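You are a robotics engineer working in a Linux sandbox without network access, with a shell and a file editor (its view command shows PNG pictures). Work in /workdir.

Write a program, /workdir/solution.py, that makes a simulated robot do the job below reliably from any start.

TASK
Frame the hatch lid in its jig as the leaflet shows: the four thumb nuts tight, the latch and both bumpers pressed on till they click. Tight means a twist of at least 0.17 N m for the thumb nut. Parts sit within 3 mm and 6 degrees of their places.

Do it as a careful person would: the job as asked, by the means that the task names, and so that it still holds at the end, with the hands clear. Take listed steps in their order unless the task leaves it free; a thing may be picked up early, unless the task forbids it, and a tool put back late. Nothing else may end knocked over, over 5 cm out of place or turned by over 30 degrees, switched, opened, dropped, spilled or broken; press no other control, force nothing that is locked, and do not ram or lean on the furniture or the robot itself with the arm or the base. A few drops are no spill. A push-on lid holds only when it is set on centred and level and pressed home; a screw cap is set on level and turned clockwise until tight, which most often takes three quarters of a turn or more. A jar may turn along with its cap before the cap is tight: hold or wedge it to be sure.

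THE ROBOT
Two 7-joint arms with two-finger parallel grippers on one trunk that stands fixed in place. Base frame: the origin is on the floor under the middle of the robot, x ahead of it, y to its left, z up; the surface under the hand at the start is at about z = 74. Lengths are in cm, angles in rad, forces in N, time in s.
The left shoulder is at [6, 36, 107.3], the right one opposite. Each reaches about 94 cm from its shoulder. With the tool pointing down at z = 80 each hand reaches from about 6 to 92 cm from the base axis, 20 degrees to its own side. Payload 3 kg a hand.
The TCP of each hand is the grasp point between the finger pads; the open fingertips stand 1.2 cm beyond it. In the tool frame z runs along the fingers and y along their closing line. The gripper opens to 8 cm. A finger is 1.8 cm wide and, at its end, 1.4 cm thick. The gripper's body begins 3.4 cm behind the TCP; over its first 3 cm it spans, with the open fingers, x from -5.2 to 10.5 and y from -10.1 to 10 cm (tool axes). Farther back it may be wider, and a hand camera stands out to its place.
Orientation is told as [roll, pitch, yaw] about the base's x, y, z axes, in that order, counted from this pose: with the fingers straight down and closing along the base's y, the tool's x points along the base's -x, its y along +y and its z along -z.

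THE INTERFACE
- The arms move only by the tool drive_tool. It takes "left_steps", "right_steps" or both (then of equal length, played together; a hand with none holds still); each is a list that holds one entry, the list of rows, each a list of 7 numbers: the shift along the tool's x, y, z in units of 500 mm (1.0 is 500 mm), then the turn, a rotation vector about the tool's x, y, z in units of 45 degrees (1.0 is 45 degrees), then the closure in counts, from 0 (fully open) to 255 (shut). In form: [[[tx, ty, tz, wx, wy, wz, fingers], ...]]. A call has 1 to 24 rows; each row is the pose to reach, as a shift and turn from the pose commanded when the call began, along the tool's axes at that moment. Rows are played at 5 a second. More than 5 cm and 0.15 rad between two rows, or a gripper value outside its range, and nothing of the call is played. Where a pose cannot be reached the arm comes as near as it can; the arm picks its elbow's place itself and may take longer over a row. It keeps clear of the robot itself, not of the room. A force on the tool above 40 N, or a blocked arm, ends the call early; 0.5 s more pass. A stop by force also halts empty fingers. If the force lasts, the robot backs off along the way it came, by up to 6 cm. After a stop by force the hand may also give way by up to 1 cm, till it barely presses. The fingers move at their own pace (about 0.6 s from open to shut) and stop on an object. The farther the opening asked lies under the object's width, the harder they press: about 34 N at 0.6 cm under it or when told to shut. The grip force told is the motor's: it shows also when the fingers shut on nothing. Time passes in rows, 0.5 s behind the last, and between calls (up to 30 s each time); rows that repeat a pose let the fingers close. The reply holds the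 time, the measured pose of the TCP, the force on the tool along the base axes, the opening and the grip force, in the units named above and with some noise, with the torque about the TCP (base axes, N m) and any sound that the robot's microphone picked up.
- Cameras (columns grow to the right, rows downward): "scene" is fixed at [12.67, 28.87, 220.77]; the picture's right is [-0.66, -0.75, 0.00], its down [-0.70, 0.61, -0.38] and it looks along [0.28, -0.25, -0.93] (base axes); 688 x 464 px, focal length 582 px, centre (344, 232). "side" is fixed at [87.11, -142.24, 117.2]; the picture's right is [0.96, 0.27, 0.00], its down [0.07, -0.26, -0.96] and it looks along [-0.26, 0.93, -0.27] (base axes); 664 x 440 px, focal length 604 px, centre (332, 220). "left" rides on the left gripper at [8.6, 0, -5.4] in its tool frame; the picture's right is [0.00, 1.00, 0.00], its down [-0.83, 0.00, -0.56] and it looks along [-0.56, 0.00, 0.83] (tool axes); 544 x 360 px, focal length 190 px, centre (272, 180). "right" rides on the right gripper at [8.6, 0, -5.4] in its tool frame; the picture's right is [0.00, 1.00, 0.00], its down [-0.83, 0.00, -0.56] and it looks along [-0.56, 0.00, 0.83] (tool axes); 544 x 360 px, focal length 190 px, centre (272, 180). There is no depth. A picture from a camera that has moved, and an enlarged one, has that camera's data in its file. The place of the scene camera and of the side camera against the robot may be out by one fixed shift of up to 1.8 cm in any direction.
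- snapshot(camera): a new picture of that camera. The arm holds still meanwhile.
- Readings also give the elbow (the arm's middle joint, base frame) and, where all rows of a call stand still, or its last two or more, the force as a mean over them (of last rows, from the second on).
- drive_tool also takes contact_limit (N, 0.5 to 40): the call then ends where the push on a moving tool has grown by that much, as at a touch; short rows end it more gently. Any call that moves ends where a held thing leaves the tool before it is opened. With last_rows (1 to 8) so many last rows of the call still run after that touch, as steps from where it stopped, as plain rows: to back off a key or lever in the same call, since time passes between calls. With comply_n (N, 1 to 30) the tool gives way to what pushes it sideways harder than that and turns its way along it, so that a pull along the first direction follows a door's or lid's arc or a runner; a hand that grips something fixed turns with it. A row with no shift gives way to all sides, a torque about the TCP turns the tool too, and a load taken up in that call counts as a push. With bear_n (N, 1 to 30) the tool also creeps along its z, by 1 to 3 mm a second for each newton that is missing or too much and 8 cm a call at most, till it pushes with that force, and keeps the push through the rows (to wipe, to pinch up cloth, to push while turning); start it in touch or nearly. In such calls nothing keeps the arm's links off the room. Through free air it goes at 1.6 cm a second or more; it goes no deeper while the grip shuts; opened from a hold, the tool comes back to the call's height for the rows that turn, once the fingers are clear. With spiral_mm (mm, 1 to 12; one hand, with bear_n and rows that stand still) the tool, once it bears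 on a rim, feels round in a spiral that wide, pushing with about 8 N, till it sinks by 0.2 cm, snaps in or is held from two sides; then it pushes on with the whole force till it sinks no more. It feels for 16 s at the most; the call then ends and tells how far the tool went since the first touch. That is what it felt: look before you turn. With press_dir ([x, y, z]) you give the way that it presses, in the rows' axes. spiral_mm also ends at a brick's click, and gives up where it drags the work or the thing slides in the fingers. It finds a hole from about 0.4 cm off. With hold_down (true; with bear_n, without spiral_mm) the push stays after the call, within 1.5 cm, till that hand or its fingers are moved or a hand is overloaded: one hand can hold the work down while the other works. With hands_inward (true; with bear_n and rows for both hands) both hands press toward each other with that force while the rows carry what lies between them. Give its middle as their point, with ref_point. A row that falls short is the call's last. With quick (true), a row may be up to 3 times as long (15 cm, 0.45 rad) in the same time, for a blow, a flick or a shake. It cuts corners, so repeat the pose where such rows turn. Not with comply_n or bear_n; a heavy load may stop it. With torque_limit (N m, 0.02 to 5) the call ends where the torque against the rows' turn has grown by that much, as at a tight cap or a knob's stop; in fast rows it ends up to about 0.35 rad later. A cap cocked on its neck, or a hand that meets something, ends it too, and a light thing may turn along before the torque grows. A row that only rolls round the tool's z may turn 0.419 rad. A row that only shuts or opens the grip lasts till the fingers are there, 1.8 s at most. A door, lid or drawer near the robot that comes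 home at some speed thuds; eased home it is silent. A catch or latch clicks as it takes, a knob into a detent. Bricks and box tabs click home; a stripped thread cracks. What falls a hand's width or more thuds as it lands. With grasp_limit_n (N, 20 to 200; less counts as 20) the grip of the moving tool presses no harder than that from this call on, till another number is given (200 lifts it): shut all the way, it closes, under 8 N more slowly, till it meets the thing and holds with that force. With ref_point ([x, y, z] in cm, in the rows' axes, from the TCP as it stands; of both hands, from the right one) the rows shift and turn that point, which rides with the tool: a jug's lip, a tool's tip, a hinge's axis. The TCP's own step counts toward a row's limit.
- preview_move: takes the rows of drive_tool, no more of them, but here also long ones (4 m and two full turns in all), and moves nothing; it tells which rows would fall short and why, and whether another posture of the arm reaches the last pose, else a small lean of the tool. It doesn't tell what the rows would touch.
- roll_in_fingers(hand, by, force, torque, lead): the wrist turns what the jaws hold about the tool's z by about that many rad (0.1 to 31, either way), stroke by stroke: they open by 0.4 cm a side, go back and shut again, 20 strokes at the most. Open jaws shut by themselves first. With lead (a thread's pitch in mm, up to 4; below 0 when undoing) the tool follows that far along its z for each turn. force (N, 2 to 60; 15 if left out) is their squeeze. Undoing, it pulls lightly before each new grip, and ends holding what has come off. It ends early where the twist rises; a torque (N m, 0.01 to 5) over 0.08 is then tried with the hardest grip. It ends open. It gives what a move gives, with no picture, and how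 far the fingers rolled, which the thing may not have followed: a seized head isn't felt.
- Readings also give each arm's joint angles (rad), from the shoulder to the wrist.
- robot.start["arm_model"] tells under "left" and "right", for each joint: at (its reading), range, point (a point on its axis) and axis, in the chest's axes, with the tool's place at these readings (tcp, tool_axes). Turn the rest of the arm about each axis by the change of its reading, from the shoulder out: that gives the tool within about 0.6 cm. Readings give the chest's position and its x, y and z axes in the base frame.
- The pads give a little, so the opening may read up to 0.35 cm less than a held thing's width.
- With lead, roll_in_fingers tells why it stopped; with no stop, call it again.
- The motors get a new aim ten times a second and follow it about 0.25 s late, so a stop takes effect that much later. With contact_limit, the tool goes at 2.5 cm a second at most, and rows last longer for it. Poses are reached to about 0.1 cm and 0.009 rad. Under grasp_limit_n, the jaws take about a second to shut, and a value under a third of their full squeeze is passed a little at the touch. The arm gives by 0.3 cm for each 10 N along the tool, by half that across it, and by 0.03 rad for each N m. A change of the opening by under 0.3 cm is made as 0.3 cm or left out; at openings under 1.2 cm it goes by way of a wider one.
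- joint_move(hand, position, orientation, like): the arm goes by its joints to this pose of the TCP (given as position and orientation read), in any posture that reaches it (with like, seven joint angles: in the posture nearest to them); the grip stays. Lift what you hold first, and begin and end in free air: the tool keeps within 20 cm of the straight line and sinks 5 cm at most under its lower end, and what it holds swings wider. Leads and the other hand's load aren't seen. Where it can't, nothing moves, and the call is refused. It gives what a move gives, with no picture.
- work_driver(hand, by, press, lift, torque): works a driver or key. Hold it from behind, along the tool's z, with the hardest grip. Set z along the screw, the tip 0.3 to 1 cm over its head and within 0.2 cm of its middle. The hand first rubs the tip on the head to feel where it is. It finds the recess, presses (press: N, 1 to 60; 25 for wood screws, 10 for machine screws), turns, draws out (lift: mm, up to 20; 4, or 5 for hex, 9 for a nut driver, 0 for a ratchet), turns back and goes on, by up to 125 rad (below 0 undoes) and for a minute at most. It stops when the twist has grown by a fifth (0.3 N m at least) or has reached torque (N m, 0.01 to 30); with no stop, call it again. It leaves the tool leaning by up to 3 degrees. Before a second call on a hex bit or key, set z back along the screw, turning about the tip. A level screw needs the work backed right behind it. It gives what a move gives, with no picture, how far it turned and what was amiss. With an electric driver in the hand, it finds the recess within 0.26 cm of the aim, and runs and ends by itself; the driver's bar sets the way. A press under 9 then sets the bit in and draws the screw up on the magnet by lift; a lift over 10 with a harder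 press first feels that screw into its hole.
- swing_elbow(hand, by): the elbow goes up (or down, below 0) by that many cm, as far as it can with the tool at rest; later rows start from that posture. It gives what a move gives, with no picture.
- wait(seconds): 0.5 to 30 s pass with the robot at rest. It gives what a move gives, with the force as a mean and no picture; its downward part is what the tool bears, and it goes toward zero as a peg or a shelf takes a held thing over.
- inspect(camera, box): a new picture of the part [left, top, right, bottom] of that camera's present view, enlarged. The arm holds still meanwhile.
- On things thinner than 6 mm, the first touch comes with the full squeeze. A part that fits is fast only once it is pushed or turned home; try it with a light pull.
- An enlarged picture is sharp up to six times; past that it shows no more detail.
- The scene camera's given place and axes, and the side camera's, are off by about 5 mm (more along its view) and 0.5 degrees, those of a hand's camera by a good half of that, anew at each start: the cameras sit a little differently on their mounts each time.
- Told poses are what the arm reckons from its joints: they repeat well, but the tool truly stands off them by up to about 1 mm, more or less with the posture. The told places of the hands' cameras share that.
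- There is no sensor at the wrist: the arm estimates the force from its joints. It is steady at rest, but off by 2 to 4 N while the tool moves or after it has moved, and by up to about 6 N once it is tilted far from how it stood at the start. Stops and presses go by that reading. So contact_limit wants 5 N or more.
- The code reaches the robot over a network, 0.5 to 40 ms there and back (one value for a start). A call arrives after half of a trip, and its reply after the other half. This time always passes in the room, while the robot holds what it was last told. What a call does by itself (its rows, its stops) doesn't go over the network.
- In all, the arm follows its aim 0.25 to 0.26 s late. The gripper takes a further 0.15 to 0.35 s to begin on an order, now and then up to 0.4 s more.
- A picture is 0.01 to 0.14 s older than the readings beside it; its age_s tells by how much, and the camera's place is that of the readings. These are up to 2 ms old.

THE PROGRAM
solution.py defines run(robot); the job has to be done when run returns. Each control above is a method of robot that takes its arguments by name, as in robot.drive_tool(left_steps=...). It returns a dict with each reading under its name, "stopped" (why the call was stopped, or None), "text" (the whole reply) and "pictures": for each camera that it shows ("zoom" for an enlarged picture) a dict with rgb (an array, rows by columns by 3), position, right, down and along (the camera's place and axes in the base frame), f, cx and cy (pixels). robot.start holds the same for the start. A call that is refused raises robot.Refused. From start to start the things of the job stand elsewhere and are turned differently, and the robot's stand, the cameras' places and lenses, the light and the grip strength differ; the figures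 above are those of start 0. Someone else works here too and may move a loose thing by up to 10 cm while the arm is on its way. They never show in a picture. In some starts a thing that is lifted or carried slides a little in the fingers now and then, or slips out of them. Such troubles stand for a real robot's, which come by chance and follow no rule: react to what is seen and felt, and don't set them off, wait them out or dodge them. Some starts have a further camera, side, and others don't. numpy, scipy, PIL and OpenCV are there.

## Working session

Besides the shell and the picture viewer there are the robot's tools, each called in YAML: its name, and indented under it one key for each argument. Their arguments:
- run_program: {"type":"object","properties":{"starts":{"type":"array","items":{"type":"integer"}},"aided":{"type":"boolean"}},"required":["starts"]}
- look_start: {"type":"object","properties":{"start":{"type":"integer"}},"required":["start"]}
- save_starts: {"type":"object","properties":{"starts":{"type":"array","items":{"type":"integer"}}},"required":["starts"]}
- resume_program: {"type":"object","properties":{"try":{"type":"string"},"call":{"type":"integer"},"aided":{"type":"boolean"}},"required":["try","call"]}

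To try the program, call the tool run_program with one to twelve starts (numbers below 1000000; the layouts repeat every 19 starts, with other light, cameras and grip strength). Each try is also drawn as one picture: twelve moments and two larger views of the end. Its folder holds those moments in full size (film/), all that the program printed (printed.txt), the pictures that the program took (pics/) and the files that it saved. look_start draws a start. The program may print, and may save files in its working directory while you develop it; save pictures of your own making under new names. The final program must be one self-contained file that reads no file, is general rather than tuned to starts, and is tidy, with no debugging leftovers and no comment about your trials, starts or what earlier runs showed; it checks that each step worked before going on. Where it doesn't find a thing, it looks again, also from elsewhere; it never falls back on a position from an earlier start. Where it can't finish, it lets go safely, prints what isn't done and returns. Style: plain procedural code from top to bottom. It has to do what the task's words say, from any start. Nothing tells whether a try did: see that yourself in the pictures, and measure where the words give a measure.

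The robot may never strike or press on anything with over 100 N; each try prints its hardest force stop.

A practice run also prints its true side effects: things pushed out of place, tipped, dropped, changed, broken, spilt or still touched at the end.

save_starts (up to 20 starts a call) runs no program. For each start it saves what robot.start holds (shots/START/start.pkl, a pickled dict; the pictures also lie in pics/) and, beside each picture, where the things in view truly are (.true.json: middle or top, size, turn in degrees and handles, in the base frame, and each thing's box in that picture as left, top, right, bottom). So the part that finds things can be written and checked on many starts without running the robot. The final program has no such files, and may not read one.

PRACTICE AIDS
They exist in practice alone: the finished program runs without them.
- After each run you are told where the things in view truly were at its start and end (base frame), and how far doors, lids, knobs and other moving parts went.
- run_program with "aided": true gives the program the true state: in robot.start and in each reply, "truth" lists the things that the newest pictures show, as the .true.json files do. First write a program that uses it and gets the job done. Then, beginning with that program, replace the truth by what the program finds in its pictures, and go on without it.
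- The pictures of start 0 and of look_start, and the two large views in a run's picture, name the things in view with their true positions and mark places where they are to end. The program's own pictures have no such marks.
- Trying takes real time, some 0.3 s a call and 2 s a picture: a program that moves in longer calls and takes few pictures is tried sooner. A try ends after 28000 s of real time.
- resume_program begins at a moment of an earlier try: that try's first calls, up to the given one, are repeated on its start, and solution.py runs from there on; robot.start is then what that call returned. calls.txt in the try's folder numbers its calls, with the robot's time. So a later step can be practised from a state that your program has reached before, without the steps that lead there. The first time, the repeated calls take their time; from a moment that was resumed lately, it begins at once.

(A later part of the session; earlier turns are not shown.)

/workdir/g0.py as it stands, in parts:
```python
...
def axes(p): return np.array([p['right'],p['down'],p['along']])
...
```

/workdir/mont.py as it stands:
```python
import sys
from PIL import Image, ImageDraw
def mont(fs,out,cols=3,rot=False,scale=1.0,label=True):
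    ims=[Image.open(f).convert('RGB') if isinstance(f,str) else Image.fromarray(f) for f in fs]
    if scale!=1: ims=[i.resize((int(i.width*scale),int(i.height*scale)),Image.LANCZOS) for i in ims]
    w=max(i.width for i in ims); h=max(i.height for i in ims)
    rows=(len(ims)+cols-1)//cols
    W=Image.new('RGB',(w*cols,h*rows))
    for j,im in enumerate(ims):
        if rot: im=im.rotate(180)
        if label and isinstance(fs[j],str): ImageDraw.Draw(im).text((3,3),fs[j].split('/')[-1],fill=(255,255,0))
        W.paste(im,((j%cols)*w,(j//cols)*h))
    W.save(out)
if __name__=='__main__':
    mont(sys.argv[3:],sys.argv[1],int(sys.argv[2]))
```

View /tmp/a.png

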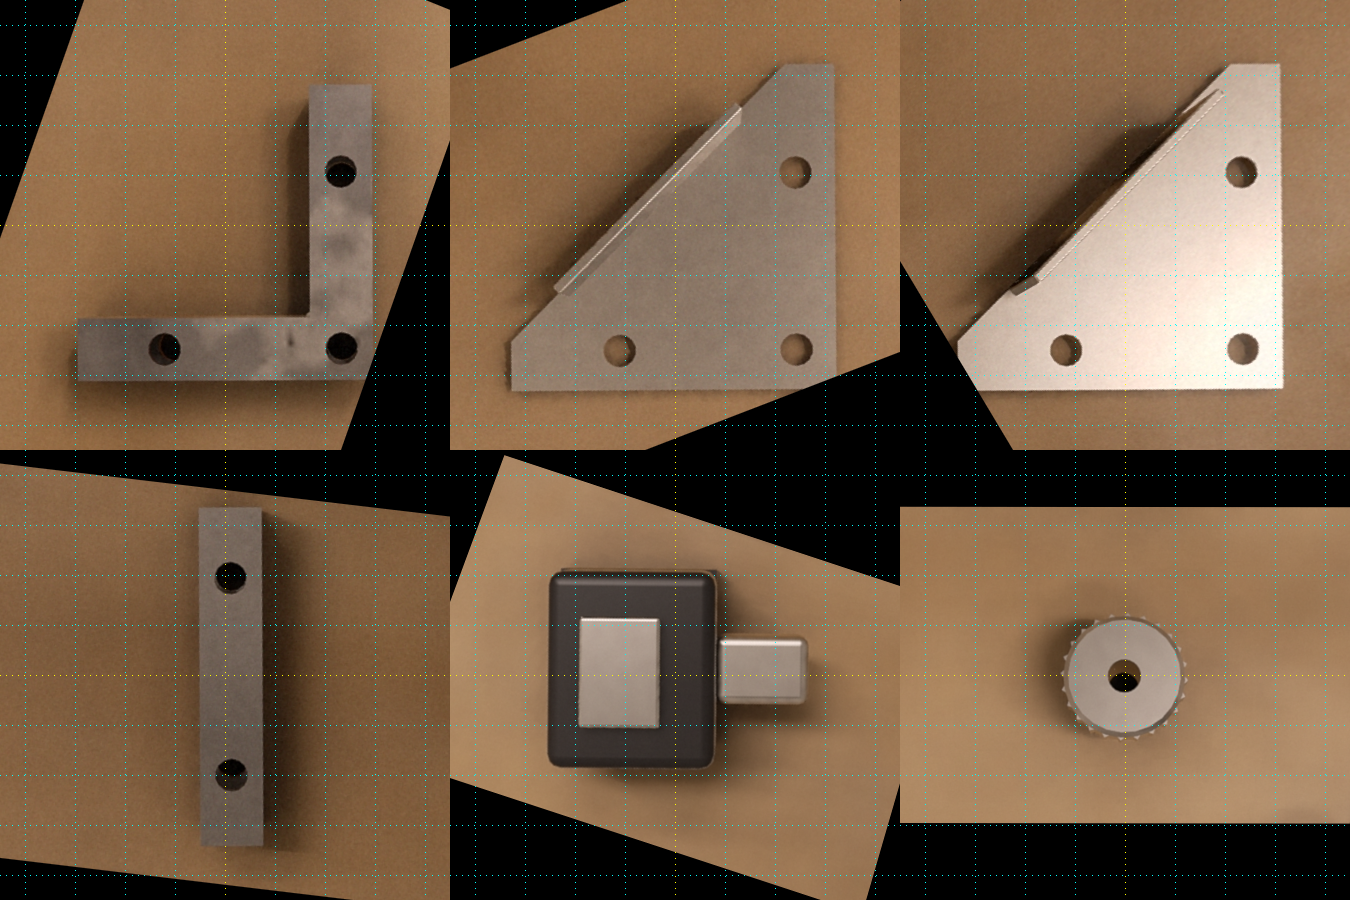

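View /tmp/b.png

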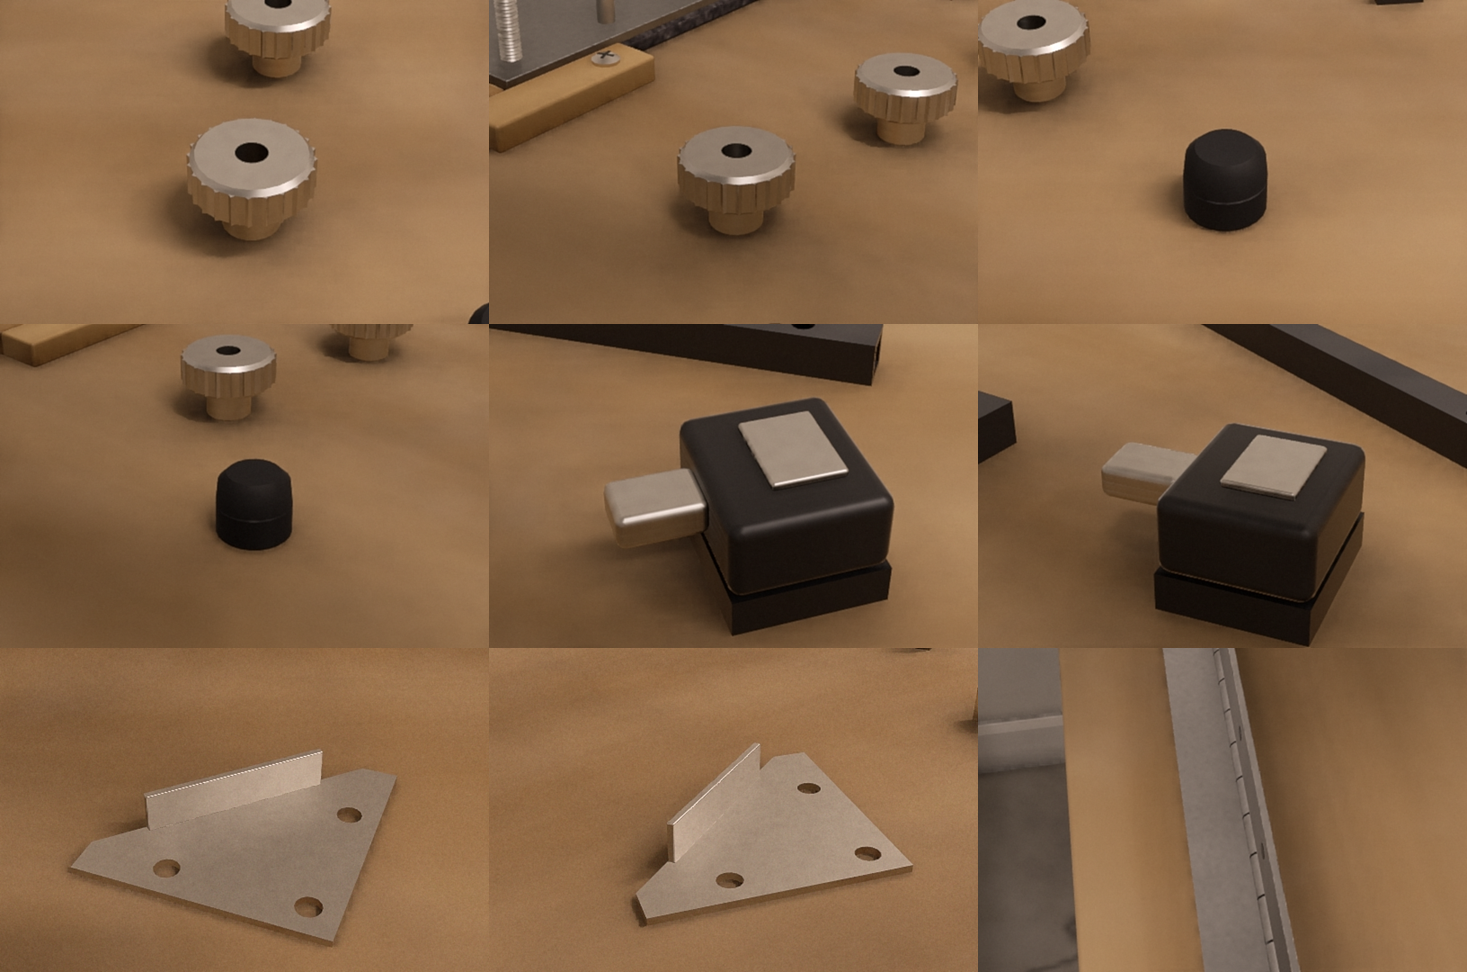

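```bash
mkdir -p /workdir/src; cd /workdir; cat > src/10_head.py <<'EOF'
"""Frames the hatch lid in its jig, in the order of the leaflet.

The hand cameras do all the seeing: edge models of the parts and of the lid are
fitted to their pictures, on the table, in the fingers and in place.
Lengths are in cm, angles in rad, forces in N. A pose is a 4 x 4 matrix.
"""
import itertools

import cv2
import numpy as np
from scipy import ndimage
from scipy.spatial import ConvexHull
from scipy.spatial.transform import Rotation

PI = np.pi


# ------------------------------------------------------------------ poses

def frame(x=0.0, y=0.0, z=0.0, yaw=0.0):
    c, s = np.cos(yaw), np.sin(yaw)
    return np.array([[c, -s, 0, x], [s, c, 0, y], [0, 0, 1, z], [0, 0, 0, 1.0]])


def nudge(step):
    """The pose that shifts by step[:3] and turns by the rotation vector step[3:]."""
    pose = np.eye(4)
    pose[:3, :3] = Rotation.from_rotvec(np.array(step[3:6], float)).as_matrix()
    pose[:3, 3] = step[:3]
    return pose


def inverse(pose):
    out = np.eye(4)
    out[:3, :3] = pose[:3, :3].T
    out[:3, 3] = -pose[:3, :3].T @ pose[:3, 3]
    return out


def between(a, b):
    """The shift and the turn that lead from pose a to pose b, in a's axes."""
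    step = inverse(a) @ b
    return np.r_[step[:3, 3], Rotation.from_matrix(step[:3, :3]).as_rotvec()]


def apply(pose, points):
    return np.asarray(points, float) @ pose[:3, :3].T + pose[:3, 3]


def heading(pose):
    return np.arctan2(pose[1, 0], pose[0, 0])


def wrap(angle):
    return (angle + PI) % (2 * PI) - PI


def length(vector):
    return float(np.linalg.norm(vector))

EOF
cat > src/20_build.py <<'EOF'

# ------------------------------------------------------------------ edge models

def new_shape():
    """Edge points with their directions, round posts, and the convex solids that hide them."""
    return dict(points=np.zeros((0, 3)), along=np.zeros((0, 3)), posts=[], solids=[], corners=[])


def add_line(shape, a, b, step=0.25):
    a, b = np.array(a, float), np.array(b, float)
    count = max(2, int(length(b - a) / step))
    share = (np.arange(count) + 1.0)[:, None] / (count + 1)
    shape["points"] = np.r_[shape["points"], a + share * (b - a)]
    shape["along"] = np.r_[shape["along"], np.tile((b - a) / length(b - a), (count, 1))]


def add_outline(shape, outline, z, step=0.25):
    for a, b in zip(outline, outline[1:] + outline[:1]):
        add_line(shape, (*a, z), (*b, z), step)


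def add_ring(shape, x, y, z, radius, count=20):
    turn = (np.arange(count) + 0.5) * 2 * PI / count
    c, s, zero = np.cos(turn), np.sin(turn), np.zeros(count)
    shape["points"] = np.r_[shape["points"], np.c_[x + radius * c, y + radius * s, zero + z]]
    shape["along"] = np.r_[shape["along"], np.c_[-s, c, zero]]


def add_solid(shape, corners):
    corners = np.array(corners, float)
    planes = ConvexHull(corners).equations
    shape["solids"].append(planes[np.unique(planes.round(4) + 0.0, axis=0, return_index=True)[1]])
    shape["corners"].append(corners)


def add_prism(shape, outline, z0, z1):
    add_solid(shape, [(x, y, z) for x, y in outline for z in (z0, z1)])


def add_post(shape, x, y, z0, z1, r0, r1):
    turn = np.arange(12) * PI / 6
    add_solid(shape, [(x + r * np.cos(t), y + r * np.sin(t), z) for t in turn for z, r in ((z0, r0), (z1, r1))])
    shape["posts"].append((x, y, z0, z1, r0, r1))


def rectangle(x0, x1, y0, y1):
    return [(x0, y0), (x1, y0), (x1, y1), (x0, y1)]

EOF
cat > src/30_fit.py <<'EOF'

# ------------------------------------------------------------------ fitting a model to pictures

def project(view, points):
    """Pixels and depths of points in a view."""
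    local = apply(inverse(view["camera"]), points)
    depth = np.maximum(local[..., 2], 0.1)
    return view["centre"] + view["f"] * local[..., :2] / depth[..., None], depth


def outline_points(shape, eye):
    """The shape's edge points and directions, with the flanks of its posts as seen from eye."""
    points, along = [shape["points"]], [shape["along"]]
    for x, y, z0, z1, r0, r1 in shape["posts"]:
        slope = (r1 - r0) / (z1 - z0)
        lean = (r0 + slope * (eye[2] - z0)) / max(np.hypot(eye[0] - x, eye[1] - y), 0.01)
        count = int(np.clip((z1 - z0) / 0.12, 2, 12))
        share = (np.arange(count) + 0.5)[:, None] / count
        for side in (-1, 1) if abs(lean) < 0.95 else ():
            turn = np.arctan2(eye[1] - y, eye[0] - x) + side * np.arccos(lean)
            a = np.array([x + r0 * np.cos(turn), y + r0 * np.sin(turn), z0])
            b = np.array([x + r1 * np.cos(turn), y + r1 * np.sin(turn), z1])
            points.append(a + share * (b - a))
            along.append(np.tile((b - a) / length(b - a), (count, 1)))
    return np.concatenate(points), np.concatenate(along)


def hidden(points, eye, things, inset=0.012):
    """Which points lie behind a solid of things, a list of (shape, pose), as seen from eye."""
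    out = np.zeros(len(points), bool)
    for shape, pose in things:
        back = inverse(pose)
        start, end = apply(back, points), apply(back, eye)
        for planes in shape["solids"]:
            a = start @ planes[:, :3].T + planes[:, 3] + inset
            b = planes[:, :3] @ end + planes[:, 3] + inset
            cross = a / np.where(np.abs(a - b) < 1e-9, 1e-9, a - b)
            enter = np.where(a > 0, np.where(b > 0, 2.0, cross), 0.0).max(1)
            leave = np.where((a <= 0) & (b > 0), cross, 1.0).min(1)
            out |= enter < leave
    return out


def tones(view):
    """Log brightness and two colour ratios of the picture, lightly smoothed."""
    if "tones" not in view:
        r, g, b = cv2.split(np.log(cv2.GaussianBlur(view["rgb"].astype(np.float32), (0, 0), 0.8) + 12))
        view["tones"] = cv2.merge([(r + g + b) / 3, 0.9 * (r - b), 0.9 * (g - (r + b) / 2)])
    return view["tones"]


def find_edges(view, shape, pose, reach, things):
    """Looks across each visible edge point for steps in the picture, up to reach cm either way."""
    eye = view["camera"][:3, 3]
    own, along = outline_points(shape, apply(inverse(pose), eye))
    points = apply(pose, own)
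    pixel, depth = project(view, points)
    tangent = project(view, apply(pose, own + 0.01 * along))[0] - pixel
    scale = view["f"] / depth
    stretch = np.linalg.norm(tangent, axis=1) + 1e-9
    height, width = view["rgb"].shape[:2]
    keep = np.flatnonzero((pixel > 4).all(1) & (pixel < (width - 4, height - 4)).all(1) & (stretch > 0.002 * scale))
    keep = keep[~hidden(points[keep], eye, [(shape, pose)] + list(things) + view["hand"])]
    if len(keep) < 4:
        return None
    own, points, pixel, scale = own[keep], points[keep], pixel[keep], scale[keep]
    tangent = tangent[keep] / stretch[keep, None]
    normal = np.c_[-tangent[:, 1], tangent[:, 0]]
    span = int(np.clip(reach * np.median(scale), 5, 70)) + 2
    across = np.arange(-span, span + 1)
    strips = []
    for aside in (-1.5, 0.0, 1.5):
        at = (pixel[:, None] + across[:, None] * normal[:, None] + aside * tangent[:, None] - 0.5).astype(np.float32)
        strips.append(cv2.remap(tones(view), at, None, cv2.INTER_LINEAR, borderMode=cv2.BORDER_REPLICATE))
    mean = sum(strips) / 3
    step = np.linalg.norm(mean[:, 2:] - mean[:, :-2], axis=2) / 2
    askew = np.linalg.norm(strips[2] - strips[0], axis=2)[:, 1:-1] / 3
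    before, here, after = step[:, :-2], step[:, 1:-1], step[:, 2:]
    clean = np.maximum(here - askew[:, 1:-1], 0) * ((here >= before) & (here > after))
    offset = across[2:-2] + np.clip(0.5 * (before - after) / np.minimum(before - 2 * here + after, -1e-9), -0.5, 0.5)
    local = apply(inverse(view["camera"]), points)
    gain = scale[:, None] * np.c_[normal, -(normal * local[:, :2]).sum(1) / local[:, 2]]
    gain_own = gain @ view["camera"][:3, :3].T @ pose[:3, :3]
    slopes = np.c_[gain_own, np.cross(own, gain_own), -gain, -np.cross(local, gain)]
    return dict(strength=clean ** 2 / (clean ** 2 + 0.018 ** 2), offset=offset, slopes=slopes, scale=scale,
                index=keep, pixel=pixel, normal=normal)


def best_guess(edges, guesses, blur):
    """The row of guesses (pose steps) that lays most edge points on steps in the pictures."""
    score = np.zeros(len(guesses))
    for found in edges:
        sigma = max(1.0, blur * np.median(found["scale"]))
        size = found["strength"].shape[1]
        near = np.exp(-0.5 * (np.arange(-int(2.5 * sigma), int(2.5 * sigma) + 1) / sigma) ** 2)
        likely = np.exp(ndimage.grey_dilation(np.log(found["strength"] + 1e-3), structure=np.log(near)[None]))
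        likely = np.pad(likely, ((0, 0), (1, 1)))
        rows = np.arange(0, len(likely), 1 + len(likely) // 400)
        column = np.rint(guesses @ found["slopes"][rows, :6].T + size // 2 + 1).astype(int)
        score += likely[rows, np.clip(column, 0, size + 1)].sum(1) * len(likely) / len(rows)
    return guesses[np.argmax(score)]


def match(found, step, blur):
    """For each edge point, the likeliest step in the picture: its offset, its weight and the tolerance."""
    sigma = np.hypot(0.7, blur * found["scale"])
    miss = found["offset"] - (found["slopes"] @ step)[:, None]
    likely = found["strength"] * np.exp(-0.5 * (miss / sigma[:, None]) ** 2)
    pick = np.arange(len(likely)), likely.argmax(1)
    return found["offset"][pick], likely[pick], sigma


def fit(shape, pose, views, search, free, things=(), mount=(0,) * 6):
    """Fits a shape to the views.

    search: how far the pose may be out along its six ways; free: how far each may give in the fine fit;
    mount: the same for the camera on the hand. Gives the pose, the share of the edges that were found,
    their number, and the correction of the camera.
    """
    radius = np.linalg.norm(shape["points"], axis=1).mean()
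    lever = np.array([1, 1, 1, radius, radius, radius])
    wide = np.array(search, float) * lever
    give = np.maximum(np.r_[free, mount], 1e-7)
    total, correction = np.zeros(12), np.eye(4)
    for stage in range(3):
        moved = [dict(view, camera=view["camera"] @ correction, tones=tones(view)) for view in views]
        reach = max(length(wide), 0.15) * 1.1 if stage == 0 else 0.15
        edges = [found for view in moved for found in [find_edges(view, shape, pose, reach, things)] if found]
        if not edges:
            return pose, 0.0, 0, correction
        step, blur = np.zeros(12), 0.04
        if stage == 0 and wide.any():
            blur = max(0.04, (np.prod(2 * wide[wide > 0]) / 3000) ** (1 / np.count_nonzero(wide)) * 0.7)
            ticks = [np.linspace(-w, w, 2 * int(np.ceil(0.7 * w / blur)) + 1) for w in wide]
            step[:6] = best_guess(edges, np.array(list(itertools.product(*ticks))) / lever, blur)
            total -= step
        for blur in np.geomspace(blur, 0.015, 5):
            normal, target = np.diag(give ** -2.0), -total / give ** 2
            for found in edges:
                offset, weight, sigma = match(found, step, blur)
                weighted = found["slopes"].T * (weight / sigma ** 2 / 4)
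                normal, target = normal + weighted @ found["slopes"], target + weighted @ offset
            step = np.linalg.solve(normal, target)
        total += step
        pose, correction = pose @ nudge(step[:6]), correction @ nudge(step[6:])
    weights = np.concatenate([match(found, step, 0.025)[1] for found in edges])
    return pose, float(weights.mean()), len(weights), correction

EOF
cat > g2.py <<'EOF'
import pickle,sys
for f in ('10_head','20_build','30_fit'): exec(open(f'src/{f}.py').read())
from PIL import Image
from mont import mont
def fingers(w):
    s=new_shape()
    for sg in (-1,1):
        add_solid(s,[(x,sg*(w/2+y),z) for x in (-1.1,1.1) for y,z in ((-0.05,1.35),(1.5,1.35),(-0.05,-1.0),(2.0,-1.0))])
        add_solid(s,[(x,sg*(w/2+y),z) for x in (-1.3,1.3) for y,z in ((0.2,-0.8),(2.3,-0.2),(0.6,-3.6),(4,-3.6))])
    add_prism(s,rectangle(-3,3,-10,10),-6,-3.3)
    return s
FING=fingers(8)
def toview(d,cal=None):
    C=np.eye(4); C[:3,:3]=np.array([d['right'],d['down'],d['along']]).T; C[:3,:3]=Rotation.from_matrix(C[:3,:3]).as_matrix(); C[:3,3]=d['position']
    if cal is not None: C=C@cal
    T=np.eye(4); T[:3,3],T[:3,:3]=d['pose']
    return dict(rgb=d['rgb'],camera=C,f=d['f'],centre=np.array([d['cx'],d['cy']]),hand=[(FING,T)],side=d['hand'])
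def draw(view,shape,pose,things=(),k=2):
    im=cv2.resize(view['rgb'],None,fx=k,fy=k,interpolation=cv2.INTER_CUBIC)
    e=find_edges(view,shape,pose,0.15,things)
    if e:
        o,w,s=match(e,np.zeros(12),0.025)
        for p,ww in zip(e['pixel'],w):
            cv2.circle(im,(int((p[0]*k-.5)*16),int((p[1]*k-.5)*16)),16,(0,255,0) if ww>0.4 else (255,0,0),-1,cv2.LINE_AA,4)
    return im
def geofit(make,par,pose,views,fixed=(),iters=6,zfree=True,blur0=0.06,calib=False):
    par=dict(par); names=[k for k in par if k not in fixed]
    for it in range(iters):
        sh=make(**par); pert=[]
        for n in names:
            pert.append(make(**{**par,n:par[n]+1e-4}))
        blur=blur0*(0.015/blur0)**(it/(iters-1))
        A=[];b=[];W=[]
        for v in views:
            e=find_edges(v,sh,pose,0.3,())
            if not e: continue
            o,w,s=match(e,np.zeros(12),blur)
            eye=apply(inverse(pose),v['camera'][:3,3]); P0=outline_points(sh,eye)[0]
            cols=[]
            for q in pert:
                P1=outline_points(q,eye)[0]
                cols.append(((P1-P0)[e['index']]/1e-4*e['slopes'][:,:3]).sum(1) if P1.shape==P0.shape else np.zeros(len(o)))
            cam=np.zeros((len(o),12)); k=0 if v['side']=='left' else 6; cam[:,k:k+6]=e['slopes'][:,6:]
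            A.append(np.c_[e['slopes'][:,:6],cam,np.array(cols).T.reshape(len(o),-1)]); b.append(o); W.append(w/s**2)
        A=np.concatenate(A);b=np.concatenate(b);W=np.concatenate(W)
        give=np.r_[1,1,1 if zfree else 1e-6,1e-6,1e-6,.1,np.tile([.3]*3+[.01]*3,2)*(1 if calib else 1e-6),np.full(len(names),0.05)]
        x=np.linalg.solve((A.T*W)@A+np.diag(give**-2.),(A.T*W)@b)
        pose=pose@nudge(x[:6])
        if calib:
            for v in views: v['camera']=v['camera']@nudge(x[6:12] if v['side']=='left' else x[12:18])
            CAL['left']=CAL['left']@nudge(x[6:12]); CAL['right']=CAL['right']@nudge(x[12:18])
        for n,d in zip(names,x[18:]): par[n]+=d
    print({k:round(float(v),3) for k,v in par.items()},pose[:3,3].round(3),round(np.degrees(heading(pose)),2))
    return par,pose
D=pickle.load(open('runs/005_start0/geo.pkl','rb'))
c0=pickle.load(open('cal0.pkl','rb'))
CAL={h:nudge(np.r_[x[:3],-x[3:]]) for h,x in c0.items()}
EOF
cat > g3.py <<'EOF'
exec(open('g2.py').read())
def lid(hx,hy,cx,cy,by,bx,ly,sx,rx,ry,tx,ty,r,rs,rt,cone,hs,hb,hl,hl2,hsh,hr,ht,rst):
    s=new_shape()
    add_outline(s,rectangle(-hx,hx,-hy,hy),0,0.4); add_prism(s,rectangle(-hx,hx,-hy,hy),-0.2,0)
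    def pin(x,y,h,r,rt):
        add_post(s,x,y,0,h-cone,r,r); add_post(s,x,y,h-cone,h,r,rt); add_ring(s,x,y,h,rt,8); add_ring(s,x,y,0,r,10)
    for a in (-1,1):
        for b in (-1,1):
            pin(a*cx,b*cy,hs,rs,rst); pin(a*cx,b*by,hb,r,rt); pin(a*bx,b*cy,hb,r,rt)
            pin(a*cx,b*ly,hl if a<0 else hl2,r,rt); pin(a*sx,b*cy,hsh,r,rt); pin(a*rx,b*ry,hr,r,rt)
        pin(tx,a*ty,ht,r,rt)
    return s
V=[toview(d,CAL[d['hand']]) for d in D if d['tag']=='lid']
pose=frame(61.02,-4.9,74.9,0.003)
s=new_shape(); add_outline(s,rectangle(-9.9,9.9,-13.9,13.9),0,0.4)
for h in ('left','right'):
    p,q,n,c=fit(s,pose,[v for v in V if v['side']==h],[.4,.4,0,0,0,.01],[1,1,1,0,0,.1]); print(p[:3,3],heading(p),q,n)
# triangulate the pin tips by a height sweep
pins=dict(stud=(-8.85,12.85),stud2=(8.85,-12.85),b=(-8.85,9.3),b2=(8.85,9.3),b3=(-5.3,12.85),b4=(5.3,12.85),l=(-8.85,5),l2=(8.85,5),sh=(-2,12.85),rib=(-6,4.5),latch=(-5.85,1.1))
ims=[]
for n,(x,y) in pins.items():
    best=None
    for v in V:
        if v['side']!='left': continue
        P=apply(p,[[x,y,0],[x,y,3.5]]); uv,z=project(v,P)
        if (uv>30).all() and (uv<(514,330)).all() and not hidden(P,v['camera'][:3,3],v['hand']).any():
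            sc=length(uv[1]-uv[0])
            if best is None or sc>best[0]: best=(sc,v)
    v=best[1]; c=apply(p,[x,y,0]); e=v['camera'][:3,3]-c; e[2]=0; e/=length(e); t=np.array([-e[1],e[0],0])
    a,b=np.meshgrid(np.arange(-1,1,1/70),np.arange(4,-.5,-1/70))
    uv=project(v,c+a[...,None]*t+b[...,None]*np.array([0,0,1.]))[0].astype(np.float32)-.5
    im=cv2.remap(v['rgb'],uv,None,cv2.INTER_CUBIC)
    for k in range(9): im[k*35,::5]=(0,255,255) if k%2==0 else (255,0,0)
    cv2.putText(im,n,(2,20),0,.5,(255,255,0)); ims.append(im)
mont(ims,'/tmp/a.png',cols=11)
EOF
python3 g3.py
```

```text
[61.14771985 -4.75033799 74.75870632] 0.002341006204069885 0.4883804136494376 2824
[60.93693702 -4.93842815 74.98022114] -0.004664237480504737 0.5724351196483959 2758
```

View /tmp/a.png

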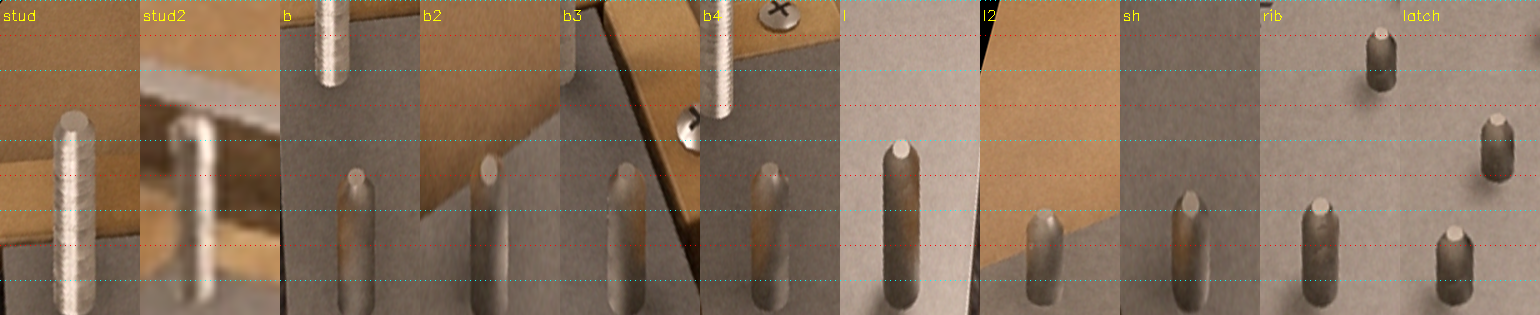

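```bash
cd /workdir; cat > g4.py <<'EOF'
exec(open('g3.py').read().split("V=[toview")[0])
par=dict(hx=9.88,hy=13.88,cx=8.86,cy=12.86,by=9.3,bx=5.3,ly=5.0,sx=2.0,rx=6.0,ry=4.5,tx=-5.85,ty=1.1,r=.25,rs=.29,rt=.125,cone=.25,hs=2.3,hb=1.55,hl=1.9,hl2=1.0,hsh=1.05,hr=1.05,ht=.65,rst=.2)
for h,pose in (('left',frame(61.148,-4.75,74.76,0.0023)),('right',frame(60.937,-4.938,74.98,-0.0047))):
    V=[toview(d,CAL[d['hand']]) for d in D if d['tag']=='lid' and d['hand']==h]
    par,pose=geofit(lid,par,pose,V,calib=True,iters=6,blur0=0.07)
    print(h,between(np.eye(4),CAL[h]).round(4))
    mont([draw(v,lid(**par),pose,k=1.4) for v in (V[8],V[17],V[30],V[38])],f'/tmp/{h}.png',cols=2)
pickle.dump(CAL,open('cal1.pkl','wb'))
EOF
time python3 g4.py
```

```text
{'hx': 9.937, 'hy': 14.003, 'cx': 8.931, 'cy': 12.99, 'by': 9.37, 'bx': 5.324, 'ly': 5.043, 'sx': 2.011, 'rx': 6.042, 'ry': 4.543, 'tx': -5.829, 'ty': 1.133, 'r': 0.238, 'rs': 0.271, 'rt': 0.125, 'cone': 0.17, 'hs': 2.399, 'hb': 1.66, 'hl': 1.894, 'hl2': 1.055, 'hsh': 1.112, 'hr': 1.051, 'ht': 0.643, 'rst': 0.229} [61.092 -4.815 74.8  ] 0.16
left [ 0.0694 -0.0275  0.2167 -0.0023  0.0054 -0.005 ]
{'hx': 9.956, 'hy': 13.983, 'cx': 8.953, 'cy': 12.983, 'by': 9.36, 'bx': 5.33, 'ly': 5.037, 'sx': 2.013, 'rx': 6.031, 'ry': 4.531, 'tx': -5.83, 'ty': 1.108, 'r': 0.259, 'rs': 0.295, 'rt': 0.124, 'cone': 0.201, 'hs': 2.602, 'hb': 1.808, 'hl': 2.01, 'hl2': 1.119, 'hsh': 1.16, 'hr': 1.159, 'ht': 0.817, 'rst': 0.204} [60.974 -4.971 74.882] -0.01
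right [ 0.0488  0.2083 -0.1909  0.0014 -0.0022 -0.0017]
real	0m30.665s
user	0m31.826s
sys	0m0.271s
```

View /tmp/left.png

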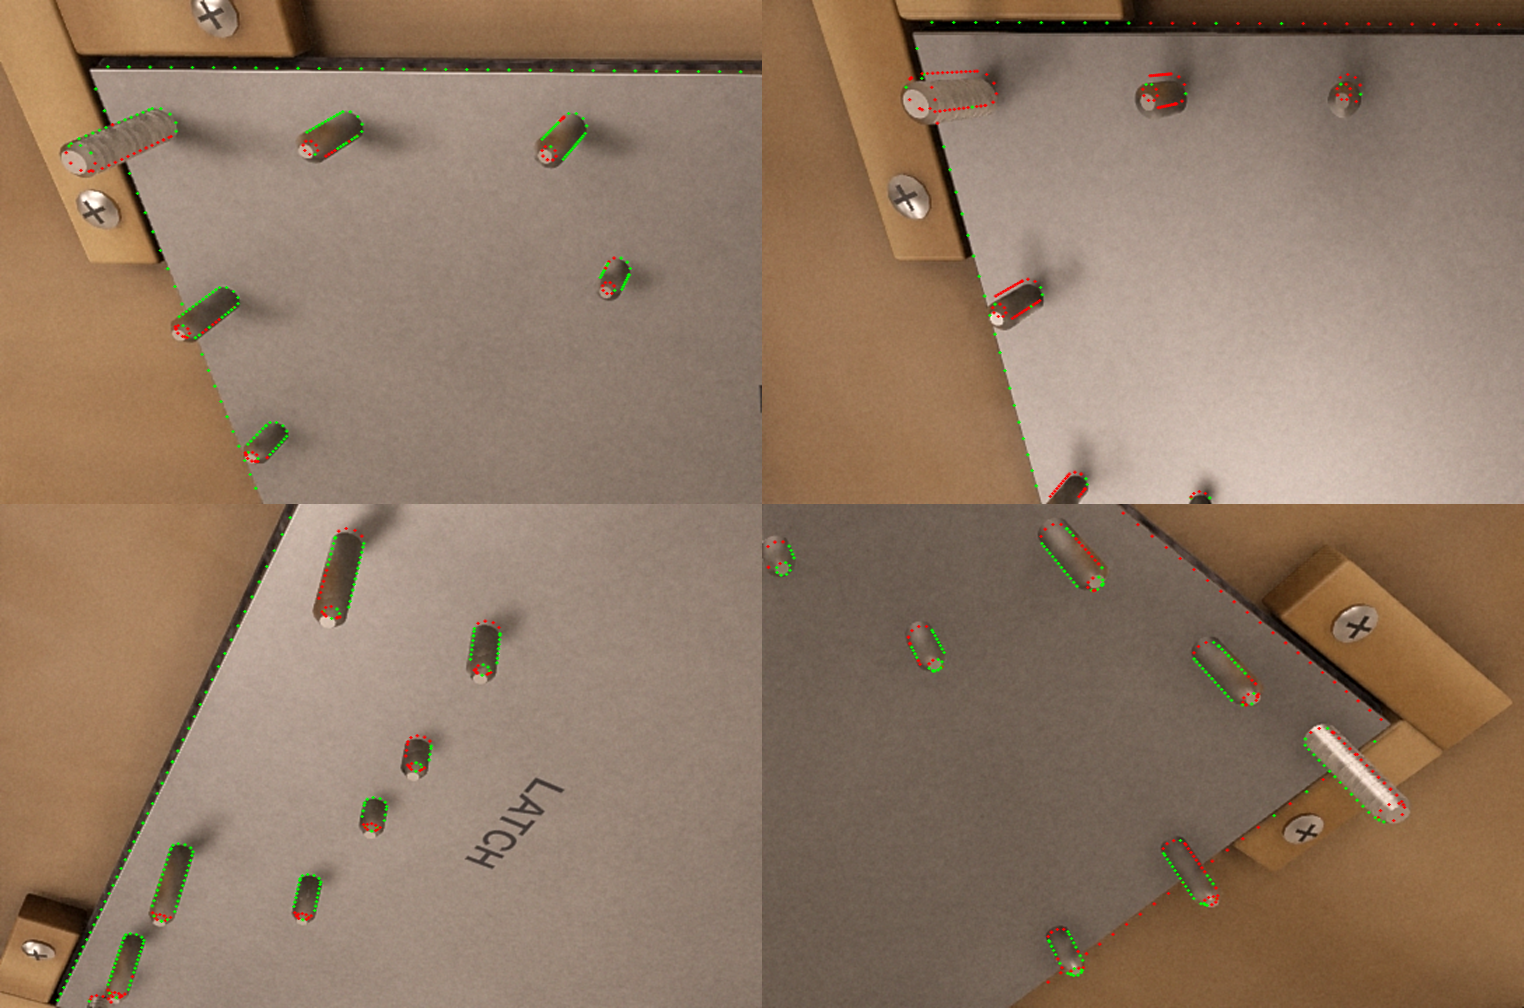

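```bash
cd /workdir; cat > g5.py <<'EOF'
exec(open('g3.py').read().split("V=[toview")[0])
par={'hx': 9.956, 'hy': 13.983, 'cx': 8.953, 'cy': 12.983, 'by': 9.36, 'bx': 5.33, 'ly': 5.037, 'sx': 2.013, 'rx': 6.031, 'ry': 4.531, 'tx': -5.83, 'ty': 1.108, 'r': 0.259, 'rs': 0.295, 'rt': 0.124, 'cone': 0.201, 'hs': 2.602, 'hb': 1.808, 'hl': 2.01, 'hl2': 1.119, 'hsh': 1.16, 'hr': 1.159, 'ht': 0.817, 'rst': 0.204}
k=12.865/12.983
par={a:b*k for a,b in par.items()}
CAL=pickle.load(open('cal1.pkl','rb'))
L=[d for d in D if d['tag']=='lid']
G=[[toview(d,CAL[d['hand']]) for d in L[i:i+7]] for i in range(0,84,7)]
poses=[frame(61.03,-4.9,75.0,0)]*12
names=[n for n in par if n!='cy']
for it in range(4):
    sh=lid(**par); pert=[lid(**{**par,n:par[n]+1e-4}) for n in names]
    H=np.eye(len(names))*400; g=np.zeros(len(names)); qs=[]
    for i,V in enumerate(G):
        poses[i],q,n,_=fit(sh,poses[i],V,[.3,.3,.3,0,0,0] if it<2 else [0]*6,[1,1,1,.03,.03,.03]); qs.append(round(q,2))
        A=[];b=[];W=[]
        for v in V:
            e=find_edges(v,sh,poses[i],0.3,())
            if not e: continue
            o,w,s=match(e,np.zeros(12),[.06,.04,.02,.015][it])
            eye=apply(inverse(poses[i]),v['camera'][:3,3]); P0=outline_points(sh,eye)[0]; cols=[]
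            for q in pert:
                P1=outline_points(q,eye)[0]
                cols.append(((P1-P0)[e['index']]/1e-4*e['slopes'][:,:3]).sum(1) if P1.shape==P0.shape else np.zeros(len(o)))
            A.append(np.c_[e['slopes'][:,:6],np.array(cols).T]); b.append(o); W.append(w/s**2)
        A=np.concatenate(A);b=np.concatenate(b);W=np.concatenate(W)
        N=(A.T*W)@A; t=(A.T*W)@b; K=N[6:,:6]@np.linalg.inv(N[:6,:6])
        H+=N[6:,6:]-K@N[:6,6:]; g+=t[6:]-K@t[:6]
    for n,d in zip(names,np.linalg.solve(H,g)): par[n]+=d
    print(qs,{k:round(float(v),3) for k,v in par.items()})
pickle.dump((par,[inverse(p)@V[0]['camera'] for p,V in zip(poses,G)]),open('lidfree.pkl','wb'))
from scipy.optimize import least_squares
for h,sl in (('left',range(6)),('right',range(6,12))):
    told=[toview(L[i*7])['camera'] for i in sl]; meas=[inverse(poses[i])@G[i][0]['camera'] for i in sl]
    def res(x,sc):
        out=[]
        for t,m in zip(told,meas):
            m=m.copy(); m[:3,3]*=1+sc*x[12]
            out.append(between(t@nudge(x[:6]),nudge(x[6:12])@m)*[1,1,1,20,20,20])
        return np.concatenate(out)
    for sc in (0,1):
        r=least_squares(res,np.r_[np.zeros(6),61,-5,75,0,0,0,0],args=(sc,))
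        print(h,r.x.round(4)); print(r.fun.reshape(-1,6).round(3) if sc==0 else r.fun.std())
mont([draw(G[i][j],sh,poses[i],k=1.4) for i,j in ((1,1),(2,3),(4,2),(5,3))],f'/tmp/left.png',cols=2)
EOF
time python3 g5.py
```

```text
[0.77, 0.71, 0.79, 0.78, 0.76, 0.68, 0.75, 0.68, 0.68, 0.68, 0.66, 0.71] {'hx': 9.866, 'hy': 13.857, 'cx': 8.874, 'cy': 12.865, 'by': 9.274, 'bx': 5.283, 'ly': 4.987, 'sx': 1.994, 'rx': 5.982, 'ry': 4.49, 'tx': -5.781, 'ty': 1.097, 'r': 0.254, 'rs': 0.288, 'rt': 0.123, 'cone': 0.188, 'hs': 2.571, 'hb': 1.787, 'hl': 1.984, 'hl2': 1.125, 'hsh': 1.148, 'hr': 1.141, 'ht': 0.793, 'rst': 0.201}
[0.77, 0.71, 0.8, 0.78, 0.76, 0.67, 0.75, 0.69, 0.68, 0.68, 0.66, 0.71] {'hx': 9.866, 'hy': 13.856, 'cx': 8.874, 'cy': 12.865, 'by': 9.274, 'bx': 5.283, 'ly': 4.986, 'sx': 1.994, 'rx': 5.983, 'ry': 4.489, 'tx': -5.782, 'ty': 1.097, 'r': 0.255, 'rs': 0.29, 'rt': 0.122, 'cone': 0.188, 'hs': 2.571, 'hb': 1.787, 'hl': 1.984, 'hl2': 1.134, 'hsh': 1.148, 'hr': 1.143, 'ht': 0.792, 'rst': 0.201}
[0.77, 0.72, 0.8, 0.79, 0.76, 0.68, 0.75, 0.68, 0.68, 0.68, 0.66, 0.71] {'hx': 9.865, 'hy': 13.856, 'cx': 8.874, 'cy': 12.865, 'by': 9.274, 'bx': 5.283, 'ly': 4.986, 'sx': 1.994, 'rx': 5.983, 'ry': 4.489, 'tx': -5.783, 'ty': 1.097, 'r': 0.256, 'rs': 0.292, 'rt': 0.122, 'cone': 0.189, 'hs': 2.573, 'hb': 1.789, 'hl': 1.987, 'hl2': 1.141, 'hsh': 1.149, 'hr': 1.146, 'ht': 0.795, 'rst': 0.201}
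[0.77, 0.72, 0.8, 0.78, 0.76, 0.68, 0.75, 0.68, 0.68, 0.68, 0.66, 0.71] {'hx': 9.865, 'hy': 13.856, 'cx': 8.874, 'cy': 12.865, 'by': 9.274, 'bx': 5.284, 'ly': 4.986, 'sx': 1.994, 'rx': 5.983, 'ry': 4.489, 'tx': -5.783, 'ty': 1.097, 'r': 0.257, 'rs': 0.293, 'rt': 0.122, 'cone': 0.19, 'hs': 2.573, 'hb': 1.79, 'hl': 1.987, 'hl2': 1.143, 'hsh': 1.15, 'hr': 1.147, 'ht': 0.796, 'rst': 0.201}
left [ 9.92000e-02 -6.33000e-02  3.60300e-01 -2.30000e-03  3.80000e-03
 -3.20000e-03  6.10467e+01 -4.88400e+00  7.47759e+01  1.10000e-03
 -4.00000e-04  1.00000e-03  0.00000e+00]
[[ 0.002 -0.005  0.014 -0.018  0.008  0.007]
 [ 0.001 -0.033 -0.018 -0.004  0.001 -0.001]
 [-0.008  0.024 -0.005  0.001  0.004 -0.004]
 [ 0.016 -0.021 -0.006 -0.002 -0.002 -0.007]
 [-0.012 -0.004  0.004  0.001 -0.003  0.   ]
 [ 0.001  0.04   0.012  0.022 -0.007  0.004]]
left [ 9.92000e-02 -6.33000e-02  3.42300e-01 -2.30000e-03  3.80000e-03
 -3.20000e-03  6.10471e+01 -4.88480e+00  7.47759e+01  1.10000e-03
 -4.00000e-04  1.00000e-03  8.00000e-04]
0.012951294915860435
right [ 1.75000e-02  1.31100e-01  7.50000e-02 -3.00000e-04 -1.10000e-03
 -2.60000e-03  6.09685e+01 -4.97520e+00  7.48225e+01  1.20000e-03
  8.00000e-04  1.20000e-03  0.00000e+00]
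[[-0.008 -0.003 -0.006 -0.016 -0.005  0.002]
 [-0.005  0.019  0.011 -0.014  0.001  0.003]
 [ 0.008 -0.005  0.003  0.014  0.    -0.   ]
 [-0.003  0.001  0.012 -0.005  0.005 -0.007]
 [-0.003 -0.013  0.002  0.016  0.002  0.001]
 [ 0.011  0.001 -0.023  0.004 -0.004  0.001]]
right [ 1.85000e-02  1.31900e-01 -1.56000e-02 -3.00000e-04 -1.10000e-03
 -2.60000e-03  6.09700e+01 -4.97470e+00  7.48229e+01  1.30000e-03
  8.00000e-04  1.20000e-03  3.70000e-03]
0.008663536447776041
real	0m28.742s
user	0m35.863s
sys	0m0.431s
```

```bash
cd /workdir; cat > g6.py <<'EOF'
exec(open('g2.py').read())
CAL={'left':nudge([.0992,-.0633,.30,-.0023,.0038,-.0032]),'right':nudge([.0185,.1319,.01,-.0003,-.0011,-.0026])}
def views(tag): return [toview(d,CAL[d['hand']]) for d in D if d['tag']==tag]
def gfit(make,par,pose,V,fixed=(),search=(.3,.3,0,0,0,.03)):
    names=[n for n in par if n not in fixed]; par=dict(par)
    pose,q,n,_=fit(make(**par),pose,V,search,[1,1,.1,0,0,.1])
    for blur in (.08,.06,.04,.03,.02,.015,.015):
        sh=make(**par); pert=[make(**{**par,n:par[n]+1e-5}) for n in names]
        A=[];b=[];W=[]
        for i,v in enumerate(V):
            p=fit(sh,pose,[v],[0]*6,[.02,.02,.001,0,0,.001])[0]
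            e=find_edges(v,sh,p,0.3,())
            if not e: continue
            o,w,s=match(e,np.zeros(12),blur); o=o+e['slopes'][:,:6]@between(pose,p)
            eye=apply(inverse(p),v['camera'][:3,3]); P0=outline_points(sh,eye)[0]; cols=[]
            for q in pert:
                P1=outline_points(q,eye)[0]
                cols.append(((P1-P0)[e['index']]/1e-5*e['slopes'][:,:3]).sum(1) if P1.shape==P0.shape else np.zeros(len(o)))
            per=np.zeros((len(o),3*len(V))); per[:,3*i:3*i+3]=e['slopes'][:,:3]
            A.append(np.c_[e['slopes'][:,:6],per,np.array(cols).T]); b.append(o); W.append(w/s**2)
        A=np.concatenate(A);b=np.concatenate(b);W=np.concatenate(W)
        give=np.r_[1,1,.1,1e-6,1e-6,.1,np.full(3*len(V),.006),np.full(len(names),.05)]
        x=np.linalg.solve((A.T*W)@A+np.diag(give**-2.),(A.T*W)@b)
        pose=pose@nudge(x[:6])
        for n,d in zip(names,x[-len(names):]): par[n]+=d
    print(make.__name__,{k:round(float(v),3) for k,v in par.items()},pose[:3,3].round(3),round(np.degrees(heading(pose)),2))
    sh=make(**par)
    return [draw(v,sh,fit(sh,pose,[v],[0]*6,[.03,.03,.001,0,0,.001])[0],k=1) for v in V]
def tube(L,w,h,a,r):
    s=new_shape(); o=rectangle(-L/2,L/2,-w/2,w/2); add_outline(s,o,h); add_outline(s,o,0); add_prism(s,o,0,h)
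    for x in (-a,a): add_ring(s,x,0,h,r)
    return s
def bracket(e,w,h,a,r):
    s=new_shape(); k=w/2; o=[(-k,-k),(e,-k),(e,k),(k,k),(k,e),(-k,e)]; add_outline(s,o,h); add_outline(s,o,0)
    add_prism(s,rectangle(-k,e,-k,k),0,h); add_prism(s,rectangle(-k,k,-k,e),0,h)
    for x,y in ((0,0),(a,0),(0,a)): add_ring(s,x,y,h,r)
    return s
def gusset(k,e,c,t,a,r,d0,d1,l,h):
    s=new_shape(); o=[(-k,-k),(e,-k),(e,c),(c,e),(-k,e)]; add_outline(s,o,t); add_prism(s,o,0,t)
    for x,y in ((0,0),(a,0),(0,a)): add_ring(s,x,y,t,r)
    o=[((d-m)*.7071,(d+m)*.7071) for d,m in rectangle(d0,d1,-l,l)]; add_outline(s,o,h); add_prism(s,o,0,h)
    for p in o: add_line(s,(*p,t),(*p,h),.2)
    return s
def hinge(L,x0,x1,t,a,b,r,d0,d1,l,h):
    s=new_shape(); o=rectangle(x0,x1,-L,L); add_outline(s,o,t); add_prism(s,o,0,t)
    for y in (-a,-b,b,a): add_ring(s,0,y,t,r)
    o=rectangle(d0,d1,-l,l); add_outline(s,o,h); add_prism(s,o,0,h); add_prism(s,rectangle(d0-.2,d1+.2,-l,l),0,.6)
    for p in o: add_line(s,(*p,.6),(*p,h),.2)
    return s
def nut(h,rt,r,R,z1,z0,rc):
    s=new_shape(); add_ring(s,0,0,h,rt,36); add_ring(s,0,0,h,r); add_post(s,0,0,z0,z1,R,R); add_post(s,0,0,0,z0,rc,rc); add_ring(s,0,0,0,rc); add_ring(s,0,0,z0,R,30)
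    return s
def bumper(r,z1,r2,z2,r3,h,z0):
    s=new_shape(); add_ring(s,0,0,0,r,30); add_post(s,0,0,0,z0,r,r); add_post(s,0,0,z0,z2,r,r2); add_post(s,0,0,z2,h,r2,r3); add_ring(s,0,0,h,r3,24)
    return s
def latch(bx0,bx1,by,bz,px0,px1,py,pz,tx,ty,tz,ux,uy,uz):
    s=new_shape(); o=rectangle(bx0,bx1,-by,by); add_outline(s,o,0); add_prism(s,o,0,bz)
    for p in o: add_line(s,(*p,0),(*p,bz),.2)
    o=rectangle(px0,px1,-py,py); add_outline(s,o,pz); add_prism(s,o,uz,pz)
    o=rectangle(tx,-ux-.1,-ty,ty); add_outline(s,o,tz); add_prism(s,o,tz-.7,tz)
    o=rectangle(-ux,ux,-uy,uy); add_prism(s,o,bz,uz); 
    return s
r=np.radians
def at(x,y,yaw,dx=0,dy=0,z=73.98): return frame(x,y,z,r(yaw))@frame(dx,dy)
I=[]
I+=gfit(tube,dict(L=6.9,w=1.27,h=1.27,a=2,r=.33),at(72.7,43.8,-173),views('short'))[1:2]
gfit(tube,dict(L=14.9,w=1.27,h=1.27,a=5,r=.33),at(64.4,-60.5,-41),views('long'))
gfit(tube,dict(L=16.2,w=1.27,h=1.27,a=6,r=.33),at(62.9,-35,-173),views('rib'))
gfit(bracket,dict(e=5.36,w=1.27,h=1.27,a=3.6,r=.33),at(56,24.6,-70,-2.36,-2.36),views('bracket'))
I+=gfit(gusset,dict(k=.8,e=5.8,c=.2,t=.25,a=3.6,r=.33,d0=4.0,d1=4.25,l=2.6,h=1.3),at(46.2,41.8,-21,-2.5,-2.5),views('gusset'))[1:5:3]
I+=gfit(hinge,dict(L=13.8,x0=-.8,x1=.8,t=.25,a=12.9,b=9.3,r=.33,d0=.95,d1=1.15,l=8,h=2.6),at(40.5,-4,-2,-.3),views('hinge'),search=(.3,.3,0,0,0,.015))[5:9:3]
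I+=gfit(nut,dict(h=1.8,rt=1.08,r=.32,R=1.22,z1=1.7,z0=.9,rc=.45),at(50.9,-26.9,0),views('nut'))[1:2]
V=views('bumper'); 
c=[]
for v in V:
    m=(v['rgb'].max(2)<45).astype(np.uint8); n,lab,st,ce=cv2.connectedComponentsWithStats(m); k=1+np.argmin(np.linalg.norm(ce[1:]-[272,180],axis=1)+1e3*(st[1:,4]<500))
    d=v['camera'][:3,:3]@np.r_[(ce[k]-v['centre'])/v['f'],1]; c.append(v['camera'][:3,3]+d*(74.8-v['camera'][2,3])/d[2])
c=np.median(c,0); print(c)
I+=gfit(bumper,dict(r=.85,z1=.5,z0=.7,r2=.8,z2=1.4,r3=.55,h=1.75),at(c[0],c[1],0),V,fixed=['z1','z0'])[1:5:3]
I+=gfit(latch,dict(bx0=-1.7,bx1=1.7,by=2,bz=.7,px0=-.5,px1=1.1,py=1.1,pz=2.85,tx=-3.5,ty=.65,tz=2.2,ux=1.7,uy=2,uz=2.7),at(70.1,-42.9,-162+90,0.9),views('latch'),fixed=['ux','uy','uz','bz'])[1:5]
mont(I,'/tmp/a.png')
EOF
time python3 g6.py
```

```text
tube {'L': 6.91, 'w': 1.297, 'h': 1.259, 'a': 2.001, 'r': 0.311} [72.734 43.902 73.899] -172.8
tube {'L': 14.904, 'w': 1.32, 'h': 1.236, 'a': 4.995, 'r': 0.274} [ 64.425 -60.405  73.97 ] -41.42
tube {'L': 16.214, 'w': 1.277, 'h': 1.2, 'a': 6.001, 'r': 0.282} [ 62.902 -34.988  73.992] -173.07
bracket {'e': 5.383, 'w': 1.296, 'h': 1.25, 'a': 3.604, 'r': 0.309} [52.921 26.126 73.889] -69.81
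gusset {'k': 0.813, 'e': 5.82, 'c': 0.213, 't': 0.245, 'a': 3.604, 'r': 0.315, 'd0': 4.052, 'd1': 4.248, 'l': 2.487, 'h': 1.307} [42.962 40.409 73.844] -20.68
hinge {'L': 13.809, 'x0': -0.917, 'x1': 0.915, 't': 0.231, 'a': 12.896, 'b': 9.297, 'r': 0.311, 'd0': 0.945, 'd1': 1.152, 'l': 7.975, 'h': 2.606} [40.26  -3.983 73.911] -1.68
nut {'h': 1.741, 'rt': 1.116, 'r': 0.313, 'R': 1.268, 'z1': 1.7, 'z0': 0.99, 'rc': 0.606} [ 50.887 -26.915  74.03 ] -1.72
[ 46.47995256 -31.36625018  74.8       ]
bumper {'r': 0.839, 'z1': 0.5, 'z0': 0.7, 'r2': 0.788, 'z2': 1.23, 'r3': 0.601, 'h': 1.443} [ 46.698 -31.259  74.011] -1.72
latch {'bx0': -1.746, 'bx1': 1.667, 'by': 2.013, 'bz': 0.7, 'px0': -0.637, 'px1': 0.969, 'py': 1.101, 'pz': 2.806, 'tx': -3.614, 'ty': 0.673, 'tz': 2.241, 'ux': 1.7, 'uy': 2.0, 'uz': 2.7} [ 70.347 -43.821  73.976] -72.26
real	0m5.027s
user	0m6.239s
sys	0m0.173s
```

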